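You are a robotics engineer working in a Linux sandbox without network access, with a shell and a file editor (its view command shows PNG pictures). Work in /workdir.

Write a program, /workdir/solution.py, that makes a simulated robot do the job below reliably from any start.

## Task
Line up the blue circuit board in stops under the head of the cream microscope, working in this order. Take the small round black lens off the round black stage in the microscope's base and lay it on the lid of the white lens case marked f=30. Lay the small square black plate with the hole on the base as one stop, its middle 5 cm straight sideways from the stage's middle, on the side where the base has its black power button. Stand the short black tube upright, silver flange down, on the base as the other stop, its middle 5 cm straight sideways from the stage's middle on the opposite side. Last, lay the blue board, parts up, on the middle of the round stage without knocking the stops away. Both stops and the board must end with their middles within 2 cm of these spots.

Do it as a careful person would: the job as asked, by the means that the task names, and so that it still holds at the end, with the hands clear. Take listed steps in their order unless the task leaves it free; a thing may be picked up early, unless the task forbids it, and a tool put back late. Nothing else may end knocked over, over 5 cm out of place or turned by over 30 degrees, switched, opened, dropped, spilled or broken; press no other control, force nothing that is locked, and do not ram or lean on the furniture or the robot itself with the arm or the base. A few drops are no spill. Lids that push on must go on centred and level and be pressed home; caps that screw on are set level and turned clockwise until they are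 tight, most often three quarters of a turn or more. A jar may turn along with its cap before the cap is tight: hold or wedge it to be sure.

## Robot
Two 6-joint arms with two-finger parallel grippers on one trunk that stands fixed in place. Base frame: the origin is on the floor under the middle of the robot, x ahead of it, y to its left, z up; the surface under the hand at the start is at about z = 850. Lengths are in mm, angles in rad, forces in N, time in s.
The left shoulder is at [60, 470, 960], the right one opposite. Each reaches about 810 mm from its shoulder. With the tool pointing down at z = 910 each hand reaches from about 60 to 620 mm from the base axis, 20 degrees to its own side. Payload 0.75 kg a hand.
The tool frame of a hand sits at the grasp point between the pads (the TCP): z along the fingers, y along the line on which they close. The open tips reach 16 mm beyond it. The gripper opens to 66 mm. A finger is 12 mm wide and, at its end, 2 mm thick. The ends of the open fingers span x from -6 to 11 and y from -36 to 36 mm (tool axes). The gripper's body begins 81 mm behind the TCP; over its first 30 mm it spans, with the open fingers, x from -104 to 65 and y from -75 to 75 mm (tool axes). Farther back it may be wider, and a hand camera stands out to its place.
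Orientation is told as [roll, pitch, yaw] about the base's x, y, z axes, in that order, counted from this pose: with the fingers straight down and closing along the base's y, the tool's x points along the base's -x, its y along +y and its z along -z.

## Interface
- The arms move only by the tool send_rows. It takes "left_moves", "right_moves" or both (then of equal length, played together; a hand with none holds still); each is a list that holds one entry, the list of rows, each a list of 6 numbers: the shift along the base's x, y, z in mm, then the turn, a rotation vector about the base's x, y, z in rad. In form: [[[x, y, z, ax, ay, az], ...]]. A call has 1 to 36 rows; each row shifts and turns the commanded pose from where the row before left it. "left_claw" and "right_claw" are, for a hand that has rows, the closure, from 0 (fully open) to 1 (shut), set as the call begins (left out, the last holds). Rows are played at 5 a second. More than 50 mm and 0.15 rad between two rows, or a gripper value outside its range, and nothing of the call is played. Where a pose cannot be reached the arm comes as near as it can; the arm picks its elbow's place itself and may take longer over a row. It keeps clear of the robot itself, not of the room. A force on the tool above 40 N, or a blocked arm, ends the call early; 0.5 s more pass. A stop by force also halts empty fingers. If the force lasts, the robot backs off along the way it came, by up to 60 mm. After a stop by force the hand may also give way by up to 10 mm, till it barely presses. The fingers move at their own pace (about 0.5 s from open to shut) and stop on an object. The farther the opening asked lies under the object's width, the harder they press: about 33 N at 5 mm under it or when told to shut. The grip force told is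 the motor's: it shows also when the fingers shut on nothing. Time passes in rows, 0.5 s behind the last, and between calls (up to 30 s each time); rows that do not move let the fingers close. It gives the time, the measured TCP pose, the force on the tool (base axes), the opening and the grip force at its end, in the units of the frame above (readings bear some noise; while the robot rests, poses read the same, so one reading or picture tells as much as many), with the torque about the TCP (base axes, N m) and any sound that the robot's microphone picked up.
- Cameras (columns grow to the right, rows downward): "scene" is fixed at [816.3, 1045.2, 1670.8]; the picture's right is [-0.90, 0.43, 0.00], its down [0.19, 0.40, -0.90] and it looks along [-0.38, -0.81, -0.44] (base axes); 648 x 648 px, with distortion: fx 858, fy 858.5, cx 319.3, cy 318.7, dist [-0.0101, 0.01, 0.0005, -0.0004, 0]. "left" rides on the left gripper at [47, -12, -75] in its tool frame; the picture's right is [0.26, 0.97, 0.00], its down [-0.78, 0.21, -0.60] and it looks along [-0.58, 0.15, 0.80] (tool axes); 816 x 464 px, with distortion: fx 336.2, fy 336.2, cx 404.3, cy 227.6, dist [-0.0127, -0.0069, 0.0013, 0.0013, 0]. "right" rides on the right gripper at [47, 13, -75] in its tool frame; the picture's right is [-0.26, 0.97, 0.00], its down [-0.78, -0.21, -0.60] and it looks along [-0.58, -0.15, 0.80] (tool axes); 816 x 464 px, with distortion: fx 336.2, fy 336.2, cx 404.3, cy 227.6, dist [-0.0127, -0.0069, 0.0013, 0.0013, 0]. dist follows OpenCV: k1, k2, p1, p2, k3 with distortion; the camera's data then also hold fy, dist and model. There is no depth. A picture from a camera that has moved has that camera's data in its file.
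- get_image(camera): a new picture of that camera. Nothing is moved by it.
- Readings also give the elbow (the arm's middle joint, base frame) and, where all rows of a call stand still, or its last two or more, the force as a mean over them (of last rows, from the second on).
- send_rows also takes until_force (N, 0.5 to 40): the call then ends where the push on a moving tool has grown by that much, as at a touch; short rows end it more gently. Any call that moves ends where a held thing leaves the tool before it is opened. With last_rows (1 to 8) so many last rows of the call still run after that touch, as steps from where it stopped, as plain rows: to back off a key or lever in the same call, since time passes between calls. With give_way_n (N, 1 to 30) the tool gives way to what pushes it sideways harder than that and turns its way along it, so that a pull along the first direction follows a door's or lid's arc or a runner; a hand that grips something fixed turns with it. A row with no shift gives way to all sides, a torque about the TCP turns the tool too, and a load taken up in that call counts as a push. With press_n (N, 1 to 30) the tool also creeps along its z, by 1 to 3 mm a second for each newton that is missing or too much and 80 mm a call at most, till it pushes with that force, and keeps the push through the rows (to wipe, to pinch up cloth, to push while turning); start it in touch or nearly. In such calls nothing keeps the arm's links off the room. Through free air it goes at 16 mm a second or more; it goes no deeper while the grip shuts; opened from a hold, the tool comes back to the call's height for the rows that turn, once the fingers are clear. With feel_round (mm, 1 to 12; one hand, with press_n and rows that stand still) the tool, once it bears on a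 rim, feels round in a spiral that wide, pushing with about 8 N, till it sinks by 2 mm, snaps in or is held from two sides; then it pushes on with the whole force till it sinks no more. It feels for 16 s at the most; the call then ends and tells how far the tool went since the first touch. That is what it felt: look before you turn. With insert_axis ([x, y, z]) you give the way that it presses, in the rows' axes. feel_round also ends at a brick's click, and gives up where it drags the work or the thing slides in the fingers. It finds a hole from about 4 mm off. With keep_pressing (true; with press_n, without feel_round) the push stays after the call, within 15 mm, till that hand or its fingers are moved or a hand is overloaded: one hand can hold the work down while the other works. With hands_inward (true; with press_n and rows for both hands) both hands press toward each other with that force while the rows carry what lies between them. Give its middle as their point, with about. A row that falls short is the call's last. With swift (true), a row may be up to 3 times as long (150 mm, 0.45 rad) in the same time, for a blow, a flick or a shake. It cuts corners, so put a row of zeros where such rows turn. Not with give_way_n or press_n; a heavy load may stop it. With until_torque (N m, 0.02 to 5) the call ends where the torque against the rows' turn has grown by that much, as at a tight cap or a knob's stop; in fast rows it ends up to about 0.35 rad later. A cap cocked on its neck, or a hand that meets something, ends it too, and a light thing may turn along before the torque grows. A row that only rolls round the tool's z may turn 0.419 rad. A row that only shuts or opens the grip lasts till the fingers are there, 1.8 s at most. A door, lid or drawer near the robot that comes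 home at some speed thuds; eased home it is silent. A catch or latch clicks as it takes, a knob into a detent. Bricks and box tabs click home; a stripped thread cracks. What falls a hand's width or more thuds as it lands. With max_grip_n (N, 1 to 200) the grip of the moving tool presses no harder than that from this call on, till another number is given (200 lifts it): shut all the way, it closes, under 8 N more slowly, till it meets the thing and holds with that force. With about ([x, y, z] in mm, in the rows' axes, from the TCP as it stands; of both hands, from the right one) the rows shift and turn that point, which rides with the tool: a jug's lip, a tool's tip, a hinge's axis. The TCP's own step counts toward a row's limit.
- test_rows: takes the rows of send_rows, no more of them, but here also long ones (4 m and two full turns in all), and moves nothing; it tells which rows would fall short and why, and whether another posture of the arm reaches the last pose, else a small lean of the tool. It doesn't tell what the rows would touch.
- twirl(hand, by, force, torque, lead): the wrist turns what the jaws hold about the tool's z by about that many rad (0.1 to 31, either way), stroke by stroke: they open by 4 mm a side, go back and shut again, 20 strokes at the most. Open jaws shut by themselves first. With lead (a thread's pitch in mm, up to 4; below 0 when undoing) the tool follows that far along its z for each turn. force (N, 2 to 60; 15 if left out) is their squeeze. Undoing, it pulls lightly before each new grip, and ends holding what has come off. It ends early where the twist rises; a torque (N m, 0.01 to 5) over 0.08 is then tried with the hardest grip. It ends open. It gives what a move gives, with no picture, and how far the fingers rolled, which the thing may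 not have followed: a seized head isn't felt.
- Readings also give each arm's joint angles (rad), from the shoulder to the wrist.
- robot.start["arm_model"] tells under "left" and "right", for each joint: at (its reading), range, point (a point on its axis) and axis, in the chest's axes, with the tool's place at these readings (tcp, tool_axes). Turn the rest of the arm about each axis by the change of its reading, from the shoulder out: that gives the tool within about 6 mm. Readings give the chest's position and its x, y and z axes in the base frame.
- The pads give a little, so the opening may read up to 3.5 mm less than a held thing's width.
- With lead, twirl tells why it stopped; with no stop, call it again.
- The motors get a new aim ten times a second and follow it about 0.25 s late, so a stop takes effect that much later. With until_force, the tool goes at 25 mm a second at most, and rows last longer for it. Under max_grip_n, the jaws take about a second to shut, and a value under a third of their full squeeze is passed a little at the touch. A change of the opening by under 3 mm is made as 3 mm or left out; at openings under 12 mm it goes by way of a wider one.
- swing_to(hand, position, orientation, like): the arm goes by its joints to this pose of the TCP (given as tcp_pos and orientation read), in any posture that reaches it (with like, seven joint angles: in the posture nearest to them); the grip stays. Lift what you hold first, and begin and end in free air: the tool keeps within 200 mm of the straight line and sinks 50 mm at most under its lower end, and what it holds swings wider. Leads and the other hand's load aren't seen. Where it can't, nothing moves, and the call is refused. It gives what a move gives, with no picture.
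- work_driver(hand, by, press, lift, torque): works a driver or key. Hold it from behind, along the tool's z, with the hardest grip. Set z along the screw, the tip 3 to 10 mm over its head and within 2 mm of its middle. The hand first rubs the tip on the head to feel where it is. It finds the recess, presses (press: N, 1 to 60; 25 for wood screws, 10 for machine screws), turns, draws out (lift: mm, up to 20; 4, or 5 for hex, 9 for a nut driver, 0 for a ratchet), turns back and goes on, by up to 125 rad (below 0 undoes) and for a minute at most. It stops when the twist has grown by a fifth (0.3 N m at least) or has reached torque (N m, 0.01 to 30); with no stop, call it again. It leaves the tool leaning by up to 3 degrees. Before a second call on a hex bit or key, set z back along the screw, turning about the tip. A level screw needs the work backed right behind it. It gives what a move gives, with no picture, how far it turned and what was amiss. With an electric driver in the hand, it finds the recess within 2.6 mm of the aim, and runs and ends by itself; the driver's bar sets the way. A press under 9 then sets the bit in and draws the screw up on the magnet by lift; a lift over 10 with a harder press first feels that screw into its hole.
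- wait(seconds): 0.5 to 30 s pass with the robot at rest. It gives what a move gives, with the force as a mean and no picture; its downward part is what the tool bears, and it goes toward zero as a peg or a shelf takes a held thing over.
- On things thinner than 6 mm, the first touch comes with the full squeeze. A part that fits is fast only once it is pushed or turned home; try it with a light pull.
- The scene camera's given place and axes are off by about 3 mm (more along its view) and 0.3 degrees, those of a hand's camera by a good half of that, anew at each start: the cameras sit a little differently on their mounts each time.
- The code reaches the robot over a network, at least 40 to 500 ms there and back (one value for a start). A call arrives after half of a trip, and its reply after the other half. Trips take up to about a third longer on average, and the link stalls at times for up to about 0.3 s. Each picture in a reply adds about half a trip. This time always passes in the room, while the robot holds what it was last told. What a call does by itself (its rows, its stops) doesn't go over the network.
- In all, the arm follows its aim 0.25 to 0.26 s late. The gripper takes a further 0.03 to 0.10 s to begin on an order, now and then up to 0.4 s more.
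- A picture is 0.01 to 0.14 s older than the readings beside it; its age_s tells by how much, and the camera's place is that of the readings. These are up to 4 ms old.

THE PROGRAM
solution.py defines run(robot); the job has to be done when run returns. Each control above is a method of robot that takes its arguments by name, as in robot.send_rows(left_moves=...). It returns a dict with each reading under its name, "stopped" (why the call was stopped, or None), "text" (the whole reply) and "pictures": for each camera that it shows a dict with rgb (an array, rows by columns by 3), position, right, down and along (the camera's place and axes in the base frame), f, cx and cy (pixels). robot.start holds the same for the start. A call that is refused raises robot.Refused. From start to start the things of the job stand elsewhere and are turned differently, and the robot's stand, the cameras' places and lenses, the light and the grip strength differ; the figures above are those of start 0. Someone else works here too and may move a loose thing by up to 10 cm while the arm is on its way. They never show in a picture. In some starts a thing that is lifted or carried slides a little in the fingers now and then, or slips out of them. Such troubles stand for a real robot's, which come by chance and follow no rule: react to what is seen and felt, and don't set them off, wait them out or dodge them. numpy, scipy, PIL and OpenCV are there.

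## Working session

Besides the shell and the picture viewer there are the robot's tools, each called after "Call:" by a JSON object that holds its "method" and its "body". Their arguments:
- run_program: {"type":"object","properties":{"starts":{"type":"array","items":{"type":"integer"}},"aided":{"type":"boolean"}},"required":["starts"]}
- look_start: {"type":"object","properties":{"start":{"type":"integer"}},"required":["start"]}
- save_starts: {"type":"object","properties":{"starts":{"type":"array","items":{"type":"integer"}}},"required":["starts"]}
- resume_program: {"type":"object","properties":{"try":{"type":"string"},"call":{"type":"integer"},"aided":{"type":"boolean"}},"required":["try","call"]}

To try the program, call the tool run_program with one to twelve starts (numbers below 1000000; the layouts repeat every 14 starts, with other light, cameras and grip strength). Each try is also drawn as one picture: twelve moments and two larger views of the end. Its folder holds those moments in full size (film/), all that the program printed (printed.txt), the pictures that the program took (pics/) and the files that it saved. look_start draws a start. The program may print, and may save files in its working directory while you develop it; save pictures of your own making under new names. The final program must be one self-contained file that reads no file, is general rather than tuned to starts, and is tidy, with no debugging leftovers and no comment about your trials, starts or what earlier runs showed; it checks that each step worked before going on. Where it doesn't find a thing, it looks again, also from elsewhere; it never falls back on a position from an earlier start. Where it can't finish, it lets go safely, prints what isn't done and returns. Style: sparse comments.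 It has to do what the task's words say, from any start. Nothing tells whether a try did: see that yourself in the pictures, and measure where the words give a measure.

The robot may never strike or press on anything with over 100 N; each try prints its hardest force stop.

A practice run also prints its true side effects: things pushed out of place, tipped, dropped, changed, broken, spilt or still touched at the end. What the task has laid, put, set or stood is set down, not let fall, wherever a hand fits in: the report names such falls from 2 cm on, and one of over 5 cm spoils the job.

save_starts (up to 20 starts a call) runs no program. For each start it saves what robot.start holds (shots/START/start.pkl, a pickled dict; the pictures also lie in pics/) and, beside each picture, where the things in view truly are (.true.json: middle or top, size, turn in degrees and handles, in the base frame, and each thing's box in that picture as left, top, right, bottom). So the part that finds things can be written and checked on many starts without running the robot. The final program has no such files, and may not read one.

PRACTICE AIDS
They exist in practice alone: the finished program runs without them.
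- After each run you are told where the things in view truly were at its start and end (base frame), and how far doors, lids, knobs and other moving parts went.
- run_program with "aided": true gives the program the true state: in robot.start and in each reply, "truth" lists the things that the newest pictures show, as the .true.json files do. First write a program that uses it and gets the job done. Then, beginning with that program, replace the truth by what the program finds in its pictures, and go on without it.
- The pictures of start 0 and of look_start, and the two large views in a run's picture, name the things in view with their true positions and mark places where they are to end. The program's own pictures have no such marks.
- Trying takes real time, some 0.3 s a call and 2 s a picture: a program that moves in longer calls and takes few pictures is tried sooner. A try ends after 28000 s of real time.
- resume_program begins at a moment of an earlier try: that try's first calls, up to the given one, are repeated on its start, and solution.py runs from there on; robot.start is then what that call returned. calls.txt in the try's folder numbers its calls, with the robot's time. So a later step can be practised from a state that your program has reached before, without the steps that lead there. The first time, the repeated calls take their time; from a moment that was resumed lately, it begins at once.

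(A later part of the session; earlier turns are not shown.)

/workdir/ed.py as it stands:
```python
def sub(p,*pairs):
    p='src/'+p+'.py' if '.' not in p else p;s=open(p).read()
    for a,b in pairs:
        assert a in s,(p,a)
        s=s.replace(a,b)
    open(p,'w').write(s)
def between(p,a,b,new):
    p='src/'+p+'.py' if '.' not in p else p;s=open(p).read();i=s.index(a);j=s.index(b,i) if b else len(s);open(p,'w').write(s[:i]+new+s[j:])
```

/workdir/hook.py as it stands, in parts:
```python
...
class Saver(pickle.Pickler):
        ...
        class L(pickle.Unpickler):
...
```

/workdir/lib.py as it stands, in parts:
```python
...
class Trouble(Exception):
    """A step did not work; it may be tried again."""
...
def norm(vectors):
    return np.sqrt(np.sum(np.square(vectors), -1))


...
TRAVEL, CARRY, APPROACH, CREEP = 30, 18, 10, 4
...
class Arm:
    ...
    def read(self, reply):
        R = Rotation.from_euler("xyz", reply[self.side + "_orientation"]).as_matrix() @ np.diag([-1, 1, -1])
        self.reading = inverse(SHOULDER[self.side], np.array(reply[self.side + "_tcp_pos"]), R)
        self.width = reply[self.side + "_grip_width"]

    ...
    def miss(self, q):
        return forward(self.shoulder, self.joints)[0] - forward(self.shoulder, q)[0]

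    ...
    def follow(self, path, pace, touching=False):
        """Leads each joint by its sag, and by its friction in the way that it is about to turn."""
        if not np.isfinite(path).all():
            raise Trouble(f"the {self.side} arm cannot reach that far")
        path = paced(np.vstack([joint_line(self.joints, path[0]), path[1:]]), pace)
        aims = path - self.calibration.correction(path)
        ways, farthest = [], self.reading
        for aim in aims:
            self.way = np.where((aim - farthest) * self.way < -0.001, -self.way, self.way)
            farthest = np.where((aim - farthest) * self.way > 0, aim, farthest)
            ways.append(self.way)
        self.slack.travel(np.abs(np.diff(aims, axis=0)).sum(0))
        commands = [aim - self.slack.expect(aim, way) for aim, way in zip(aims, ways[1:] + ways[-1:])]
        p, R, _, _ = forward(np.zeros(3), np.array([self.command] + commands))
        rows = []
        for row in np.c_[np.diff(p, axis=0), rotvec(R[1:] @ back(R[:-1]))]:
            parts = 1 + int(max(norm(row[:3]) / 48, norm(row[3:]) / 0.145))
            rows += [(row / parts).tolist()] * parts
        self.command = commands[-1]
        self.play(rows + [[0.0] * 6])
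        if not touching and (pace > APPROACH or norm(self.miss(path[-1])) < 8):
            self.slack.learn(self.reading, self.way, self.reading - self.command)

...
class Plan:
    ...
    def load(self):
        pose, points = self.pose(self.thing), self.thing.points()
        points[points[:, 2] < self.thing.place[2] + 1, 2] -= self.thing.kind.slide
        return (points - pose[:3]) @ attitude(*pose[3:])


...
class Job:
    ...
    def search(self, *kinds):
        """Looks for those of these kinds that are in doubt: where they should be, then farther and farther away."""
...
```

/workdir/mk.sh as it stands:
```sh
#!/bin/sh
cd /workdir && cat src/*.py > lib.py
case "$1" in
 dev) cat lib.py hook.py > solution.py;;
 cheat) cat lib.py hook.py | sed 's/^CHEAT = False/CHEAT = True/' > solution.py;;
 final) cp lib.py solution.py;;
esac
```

Call:
{"method": "run_program", "body": {"starts": [140,141], "aided": true}}

```text
start 140: the program ran to its end; ended at 537 s after 199 calls; force stops 0; side effects: none; picture: runs/021_start140/film.png
truly, at the start (base frame, mm): mounted lens middle [550.0, -300.0, 918.0], turned 180.0 degrees; lens case middle [511.0, -108.0, 861.0], turned 86.0 degrees; cage plate middle [290.0, -236.0, 854.0], turned -12.0 degrees; microscope stage top [550.0, -300.0, 912.0], turned -90.0 degrees; post holder middle [319.0, -307.0, 869.0], turned -65.0 degrees; photodiode board middle [371.0, -537.0, 858.0], turned 180.0 degrees; microscope head middle [576.0, -300.0, 1120.0], slid to 23.8 (shut 0.0, open 24.0); microscope zoom knob middle [600.0, -253.0, 1110.0], turned to 0.0 degrees (shut 0.0, open 120.0); stereo microscope middle [580.0, -300.0, 1016.0], turned -90.0 degrees
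truly, at the end (base frame, mm): mounted lens middle [550.0, -300.0, 918.0], turned 180.0 degrees; lens case middle [511.0, -108.0, 861.0], turned 86.0 degrees; cage plate middle [290.0, -236.0, 854.0], turned -12.0 degrees; microscope stage top [550.0, -300.0, 912.0], turned -90.0 degrees; post holder middle [344.0, -355.0, 869.0], turned -180.0 degrees; photodiode board middle [371.0, -537.0, 858.0], turned 180.0 degrees; microscope head middle [576.0, -300.0, 1120.0], slid to 23.8 (shut 0.0, open 24.0); microscope zoom knob middle [600.0, -253.0, 1110.0], turned to 0.0 degrees (shut 0.0, open 120.0)
truly, parts that move: microscope head slides from 0 (shut) to 24 (open) mm: 23.8 at the start, 23.8 to 23.8 on the way, 23.8 at the end; microscope zoom knob turns from 0 (shut) to 120 (open) degrees: 0 at the start, 0 to 0 on the way, 0 at the end; microscope focus knob turns from 0 (shut) to 300 (open) degrees: 297.3 at the start, 297.3 to 297.3 on the way, 297.3 at the end; stereo microscope power button slides from 0 (shut) to 2 (open) mm: -0 at the start, -0 to -0 on the way, -0 at the end; fusion splicer power button slides from 0 (shut) to 2 (open) mm: -0 at the start, -0 to -0 on the way, -0 at the end
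 [-175.  -92.  -46.]t98:72y2 => [-162.  -63.  -43.]t0
 [-163. -147.  -49.]t97:0y22 => [-245. -119.  -43.]t0
 [-223. -115.  -46.]t98:-18y42 => [-237. -116.  -43.]t0
 [-198.  -18.  -49.]t97:-108y7 => [-206.  -55.  -43.]t0
The lens is on its case and the board lies between the stops.
calls 199 looks 38 t 537 cpu 35 miss 0 bad 12

start 141: the program ran to its end; ended at 705 s after 268 calls; force stops 1, the hardest at 40 N; side effects: none; picture: runs/021_start141/film.png
truly, at the start (base frame, mm): mounted lens middle [600.0, -350.0, 918.0], turned 180.0 degrees; lens case middle [394.0, -130.0, 861.0], turned 35.0 degrees; cage plate middle [449.0, -302.0, 854.0], turned 24.0 degrees; microscope stage top [600.0, -350.0, 912.0], turned -90.0 degrees; post holder middle [520.0, -492.0, 869.0], turned -173.0 degrees; photodiode board middle [428.0, -569.0, 858.0], turned 180.0 degrees; stereo microscope power button middle [497.0, -280.0, 878.0], slid to -0.0 (shut 0.0, open 2.0); microscope head middle [626.0, -350.0, 1120.0], slid to 23.8 (shut 0.0, open 24.0); microscope zoom knob middle [650.0, -303.0, 1110.0], turned to 0.0 degrees (shut 0.0, open 120.0); stereo microscope middle [630.0, -350.0, 1016.0], turned -90.0 degrees; microscope focus knob middle [730.0, -388.0, 1000.0], turned to 297.3 degrees (shut 0.0, open 300.0); fibre holder middle [640.0, -610.0, 858.0], turned 180.0 degrees
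truly, at the end (base frame, mm): mounted lens middle [600.0, -350.0, 918.0], turned 180.0 degrees; lens case middle [394.0, -130.0, 861.0], turned 35.0 degrees; cage plate middle [449.0, -302.0, 854.0], turned 24.0 degrees; microscope stage top [600.0, -350.0, 912.0], turned -90.0 degrees; post holder middle [365.0, -409.0, 869.0], turned 4.0 degrees; photodiode board middle [428.0, -569.0, 858.0], turned 180.0 degrees; microscope head middle [626.0, -350.0, 1120.0], slid to 23.8 (shut 0.0, open 24.0); stereo microscope power button middle [497.0, -280.0, 878.0], slid to -0.0 (shut 0.0, open 2.0); microscope zoom knob middle [650.0, -303.0, 1110.0], turned to 0.0 degrees (shut 0.0, open 120.0)
truly, parts that move: stereo microscope power button slides from 0 (shut) to 2 (open) mm: -0 at the start, -0 to -0 on the way, -0 at the end; microscope head slides from 0 (shut) to 24 (open) mm: 23.8 at the start, 23.8 to 23.8 on the way, 23.8 at the end; microscope zoom knob turns from 0 (shut) to 120 (open) degrees: 0 at the start, 0 to 0 on the way, 0 at the end; microscope focus knob turns from 0 (shut) to 300 (open) degrees: 297.3 at the start, 297.3 to 297.3 on the way, 297.3 at the end; fusion splicer power button slides from 0 (shut) to 2 (open) mm: -0 at the start, -0 to -0 on the way, -0 at the end; hand power meter power button slides from 0 (shut) to 2 (open) mm: -0 at the start, -0 to -0 on the way, -0 at the end
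 [-216. -145.  -43.]t95:0y-135 [-199. -120.  -43.]t95:0y-81 => [-237. -122.  -43.]t0
Trying again: the right arm was stopped: stopped in row 7 (right hand): the force on the tool passed its limit at 40 N (the readings are from after the stop); the commanded pose is now the measured one
 [the right arm was stopped: stopped in row 9 (right hand): the held thi] [-286. -114.  -47.]t103:-72y-3 => [-232.  -66.  -43.]t0
 [-221. -113.  -44.]t67:0y54 [-221. -113.  -44.]t67:0y51 => [-250. -133.  -43.]t0
 [-227.    4.  -44.]t96:18y2 [the right hand did not get to its place] [-227.    4.  -44.]t96:0y2 [the right hand did not get to its place] [-227.    4.  -44.]t96:0y1 => [-235.  -59.  -43.]t0
The lens is on its case and the board lies between the stops.
calls 268 looks 51 t 705 cpu 52 miss 0 bad 5
```

```bash
cd /workdir && cat ev.py; grep -n "PLAN\|TROUBLE" runs/021_start141/events.txt | cut -c1-170; python ev.py runs/021_start141 6 2 | cut -c1-200 | head -60
```

```text
import sys,pickle,numpy as np
np.set_printoptions(precision=0,suppress=True)
run=sys.argv[1];L=open(run+'/events.txt').read().split('\n');R=pickle.load(open(run+'/looks.pkl','rb'));a,b=int(sys.argv[2]),int(sys.argv[3])
N={'mounted lens':'lens','lens case':'case','cage plate':'plate','post holder':'tube','photodiode board':'board'}
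for i,l in enumerate(L):
    if l.startswith(('STOP',)) or (l.startswith('TROUBLE') and not L[i-1].startswith('STOP')):
        print('\n'.join(x[:125] for x in L[max(i-a,0):i+b] if not x.startswith('TROUBLE the right arm was st') and not x.startswith('TROUBLE the left arm was st')));print('--')
last={}
for i,r in enumerate(R):
    for n,t in r['truth'].items():
        if n in N:
            p=np.array(t['centre'])-r['stage']['top']
            if n not in last or np.linalg.norm(p-last[n])>3: print(f"#{i} {N[n]} {p} y{t['yaw']:.0f} t{t.get('tilt',0):.0f}",end='; ') if n in last else 0
            last[n]=p
print()
47:PLAN tube right m12.0 tilt 30 az 45>100 [-214.2 -143.3  -62. ] > [-200. -120.  -62.]
70:PLAN tube right m12.0 tilt 43 az -81>-80 [-200.1 -117.8  -62. ] > [-240. -120.  -62.]
103:TROUBLE the right arm was stopped: stopped in row 9 (right hand): the held thing left the tool; the commanded pose is now the measured one
110:PLAN tube right m12.0 tilt 43 az -13>-25 [-290.3 -108.8  -62. ] > [-240.  -60.  -62.]
127:TROUBLE the right arm was stopped: stopped in row 7 (right hand): the force on the tool passed its limit at 40 N (the readings are from after the stop); the commanded
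167:PLAN tube right m12.0 tilt 43 az 54>55 [-222.1 -110.5  -62. ] > [-240. -120.  -62.]
172:PLAN tube right m12.0 tilt 43 az 51>50 [-223.8 -110.6  -62. ] > [-240. -120.  -62.]
223:PLAN tube right m12.0 tilt 43 az 2>-25 [-229.9    2.1  -62. ] > [-240.  -60.  -62.]
232:TROUBLE the right hand did not get to its place
238:PLAN tube right m12.0 tilt 43 az 2>-25 [-229.6    2.3  -62. ] > [-240.  -60.  -62.]
247:TROUBLE the right hand did not get to its place
253:PLAN tube right m12.0 tilt 43 az 1>-25 [-229.7    3.   -62. ] > [-240.  -60.  -62.]
 look 23 call 93 r cam [-266. -116.   62.] grid  w 58.0 | tube0.8 | unsure  btn0.0
  go 94 t225 pace 4 miss [ 0.1  1.8 -0.9] [ 0.3  0.2  0.1 -0.7 -0.1  0.8] F [1. 1. 5.] bend 2.47 w 58.0
  go 95 t227 pace 4 miss [-1.  -1.4 -0.4] [-0.2 -0.1  0.1  0.2  0.1 -0.3] F [-2.  2.  5.] bend 2.47 w 58.0
  go 96 t228 pace 4 miss [1.  0.6 0.6] [ 0.1  0.1 -0.  -0.6  0.1  0.9] F [-6. -3.  4.] bend 2.47 w 58.0
  grip 97 0 -> 24.5 32.9
  go 98 t234 pace 10 miss [-1.7 -1.4 -2.1] [-0.1  0.2  0.4 -0.4 -0.   0.5] F [  1.  -2. -10.] bend 2.44 w 24.5
STOP 99 stopped in row 9 (right hand): the held thing left the tool; the commanded pose is now the measured one 
--
  go 115 t280 pace 4 miss [0.7 0.1 2.8] [-0.3 -0.8 -0.3  2.  -0.4 -2.6] F [ 1. -0.  4.] bend 2.64 w 61.9
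  go 116 t282 pace 4 miss [0.4 0.  2.5] [-0.1 -0.7 -0.2  2.1 -0.2 -2.5] F [ 0. -1.  4.] bend 2.64 w 61.9
  grip 117 0 -> 30.6 32.9
  go 118 t284 pace 10 miss [ 0.5 -0.3 -8.4] [-0.1  2.7  0.7 -8.4  0.1  8.8] F [-3.  2.  4.] bend 2.63 w 30.6
  go 120 t288 pace 18 miss [-31.3 -40.4  -5.2] [ 11.1 -46.6  53.8 -40.4 -77.4  25.9] F [-20.   1.  28.] bend 1.45 w 30.2
 look 27 call 121 r cam [-257. -121.   50.] grid  w 30.2 |  | unsure  btn0.0
STOP 122 stopped in row 7 (right hand): the force on the tool passed its limit at 40 N (the readings are from after the stop)
--
  grip 220 62 -> 61.9 0.0
  go 221 t558 pace 10 miss [6.8 8.1 5.3] [ -0.9   0.1   0.4 -15.4  -1.9  12.6] F [-5. -2.  4.] bend 2.37 w 61.9
  go 222 t563 pace 4 miss [7.  7.1 3.9] [ -1.3   0.3   0.4 -15.4  -2.3  12. ] F [ 3.  2. -7.] bend 2.37 w 61.9
  go 223 t568 pace 4 miss [6.8 8.3 4.2] [ -1.4   0.2   0.4 -16.3  -2.8  12.9] F [ 4.  0. -5.] bend 2.37 w 61.9
  go 224 t574 pace 4 miss [7.7 8.8 5.3] [ -1.4   0.2   0.4 -17.3  -2.5  14.2] F [ 4.  3. -5.] bend 2.37 w 61.9
  go 225 t579 pace 4 miss [7.5 7.8 4.5] [ -2.    0.1   0.5 -18.1  -3.4  14.7] F [ 6.  2. -5.] bend 2.37 w 61.9
TROUBLE the right hand did not get to its place
  grip 226 62 -> 61.9 0.1
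--
  grip 233 62 -> 61.9 0.0
  go 234 t601 pace 10 miss [9.6 5.2 8.8] [ -0.6  -0.   -0.2 -11.4  -0.4   9. ] F [-6. -3.  1.] bend 2.37 w 61.9
  go 235 t605 pace 4 miss [8.7 4.9 6.7] [ -0.7   0.2  -0.1 -11.2  -0.6   8.3] F [-0. -1.  3.] bend 2.37 w 61.9
  go 236 t610 pace 4 miss [9.2 6.  9.2] [ -0.8  -0.2   0.  -12.7  -0.9   9.7] F [10.  5. -6.] bend 2.37 w 61.9
  go 237 t614 pace 4 miss [8.  6.2 6.7] [ -0.7   0.1   0.  -12.2  -1.    9.6] F [1. 1. 1.] bend 2.37 w 61.9
  go 238 t618 pace 4 miss [8.2 6.8 7.3] [ -0.9  -0.    0.1 -13.   -1.3  10.2] F [ 6.  2. -3.] bend 2.37 w 61.9
TROUBLE the right hand did not get to its place
  grip 239 62 -> 61.9 0.1
--
#5 tube [ -73. -210.  -43.] y-175 t0; #11 tube [-216. -145.  -43.] y45 t95; #16 tube [-201. -121.  -32.] y94 t95; #17 tube [-198. -123.  -32.] y93 t95; #18 tube [-199. -120.  -43.] y99 t95; #21 tube [
```

View /workdir/runs/021_start141/film.png

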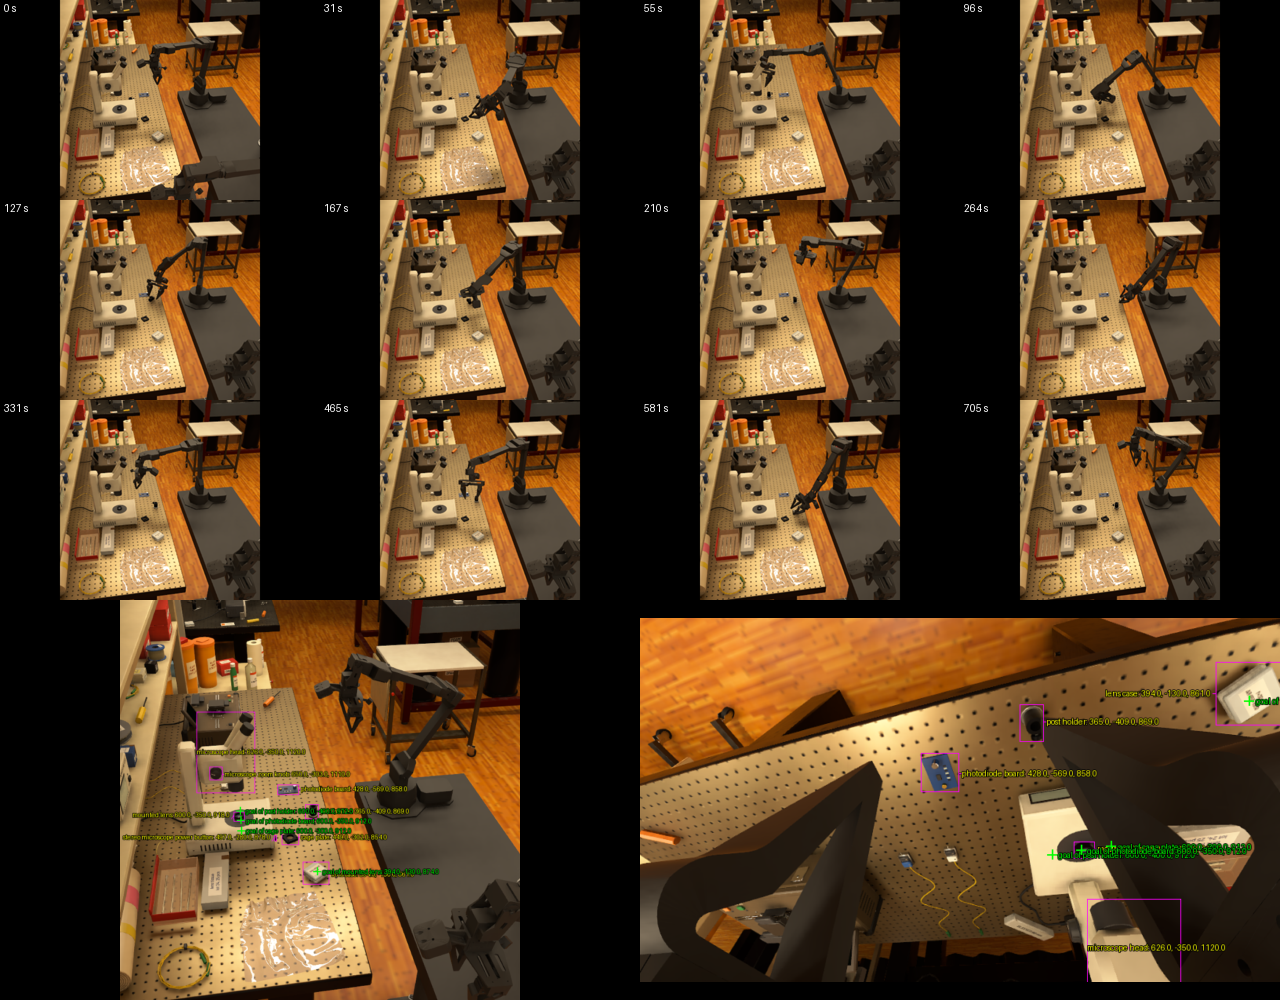

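```bash
cd /workdir && python - <<'E'
import pickle,numpy as np,glob,re
np.set_printoptions(precision=2,suppress=True,linewidth=200)
R=pickle.load(open('runs/021_start141/looks.pkl','rb'))
for i,r in enumerate(R):
    if 110<r['call']<126 or 215<r['call']<250: print(i,r['call'],r['joints'],r['reading'])
# all runs: q5 at looks taken after settle vs miss
rows=[]
for run in sorted(glob.glob('runs/01[3-9]*')+glob.glob('runs/02*')):
    try: R=pickle.load(open(run+'/looks.pkl','rb'));L=open(run+'/events.txt').read().split('\n')
    except: continue
    for a,b in zip(L,L[1:]):
        if b.startswith(' look') and a.startswith('  go'):
            m=re.search(r'pace (\d+) miss \[(.*?)\] \[(.*?)\]',a);r=R[int(b.split()[1])]
            rows.append((r['reading'][4],r['reading'][2],int(m[1]),np.linalg.norm(np.array(m[2].split(),float)),abs(float(m[3].split()[3])),r['reading'][3]))
rows=np.array(rows)
for lo,hi in zip([0,.2,.3,.4,.5,.7,1],[.2,.3,.4,.5,.7,1,3]):
    a=rows[(rows[:,0]>lo)&(rows[:,0]<=hi)]
    if len(a): print(lo,len(a),np.percentile(a[:,3],[50,90,100]),np.percentile(a[:,4],[50,90,100]))
print(rows[(rows[:,3]>7)&(rows[:,2]<=18)])
E
```

```text
27 121 [ 0.17 -0.24  2.59 -0.37  0.44 -2.36] [ 0.16 -0.24  2.58 -0.35  0.46 -2.36]
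43 216 [0.44 0.14 1.43 0.41 1.47 1.83] [0.43 0.14 1.43 0.43 1.49 1.83]
44 219 [ 0.57 -0.3   2.59 -1.27  0.32 -1.53] [ 0.56 -0.29  2.59 -1.25  0.34 -1.53]
45 230 [ 0.65 -0.36  2.58 -1.07  0.48 -1.66] [ 0.64 -0.35  2.58 -1.05  0.5  -1.66]
46 232 [ 0.61 -0.29  2.57 -1.13  0.42 -1.61] [ 0.6  -0.29  2.56 -1.11  0.44 -1.61]
47 243 [ 0.25 -0.16  2.1  -0.36  1.24 -1.29] [ 0.24 -0.16  2.09 -0.34  1.26 -1.29]
48 245 [ 0.59 -0.29  2.57 -1.14  0.39 -1.61] [ 0.59 -0.28  2.56 -1.13  0.41 -1.61]
0.2 5 [1.46 2.8  3.49] [0.1 0.3 0.3]
0.3 71 [1.32 2.58 8.45] [ 0.6  1.2 10.3]
0.4 120 [ 1.43  3.51 51.37] [ 0.5  1.3 40.4]
0.5 228 [1.59 2.92 6.05] [0.4 0.8 1.4]
0.7 319 [ 1.67  3.2  12.36] [0.2 0.6 3. ]
1 853 [ 1.66  3.29 15.79] [0.2 0.5 4.6]
[[ 0.71  2.07 18.    7.56  0.1   1.06]
 [ 0.71  2.07 18.    7.44  0.2   1.07]
 [ 0.86  1.99 18.    8.48  0.2   0.98]
 [ 0.98  1.11 18.    8.23  0.1  -0.86]
 [ 0.97  1.11 18.   11.42  0.2  -0.86]
 [ 0.4   2.05 18.    8.45  0.4  -1.13]
 [ 0.4   2.09 18.    8.03  0.2  -1.35]
 [ 0.4   2.09 18.    7.86  0.6  -1.34]
 [ 1.41  1.16 18.    8.82  0.3  -0.98]
 [ 0.97  1.13 18.    8.87  0.5  -0.93]
 [ 0.91  1.32 18.   12.36  1.1   0.87]
 [ 0.46  2.58 18.   51.37 40.4  -0.35]]
```

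```bash
cd /workdir && export OMP_NUM_THREADS=1 OPENBLAS_NUM_THREADS=1 && python - <<'E'
from ed import *
sub('h_arm',('''        if not touching and (pace > APPROACH or norm(self.miss(path[-1])) < 8):
''','''        miss = norm(self.miss(path[-1]))
        if miss > 40:
            raise Trouble(f"the {self.side} arm fell short of its way")
        if not touching and miss < (8 if len(self.load) and pace <= APPROACH else 30):
'''))
E
grep -h "  go" runs/016*/events.txt | python -c "
import sys,re,numpy as np
a=np.array([[int(m[1]),np.linalg.norm(np.array(m[2].split(),float))] for l in sys.stdin if (m:=re.search(r'pace (\d+) miss \[(.*?)\]',l))])
for p in (4,10,18,30): b=a[a[:,0]==p,1];print(p,len(b),np.percentile(b,[50,90,99,100]).round(1))"
./mk.sh dev; python fake.py 0 6 0 0 0 q | tail -3
```

```text
4 283 [ 1.4  2.9 13.2 13.9]
10 211 [ 1.7  3.3 12.8 18.1]
18 52 [ 1.9  3.7 10.6 12.4]
30 251 [ 1.9  4.3 15.6 15.8]
6 of 6
```

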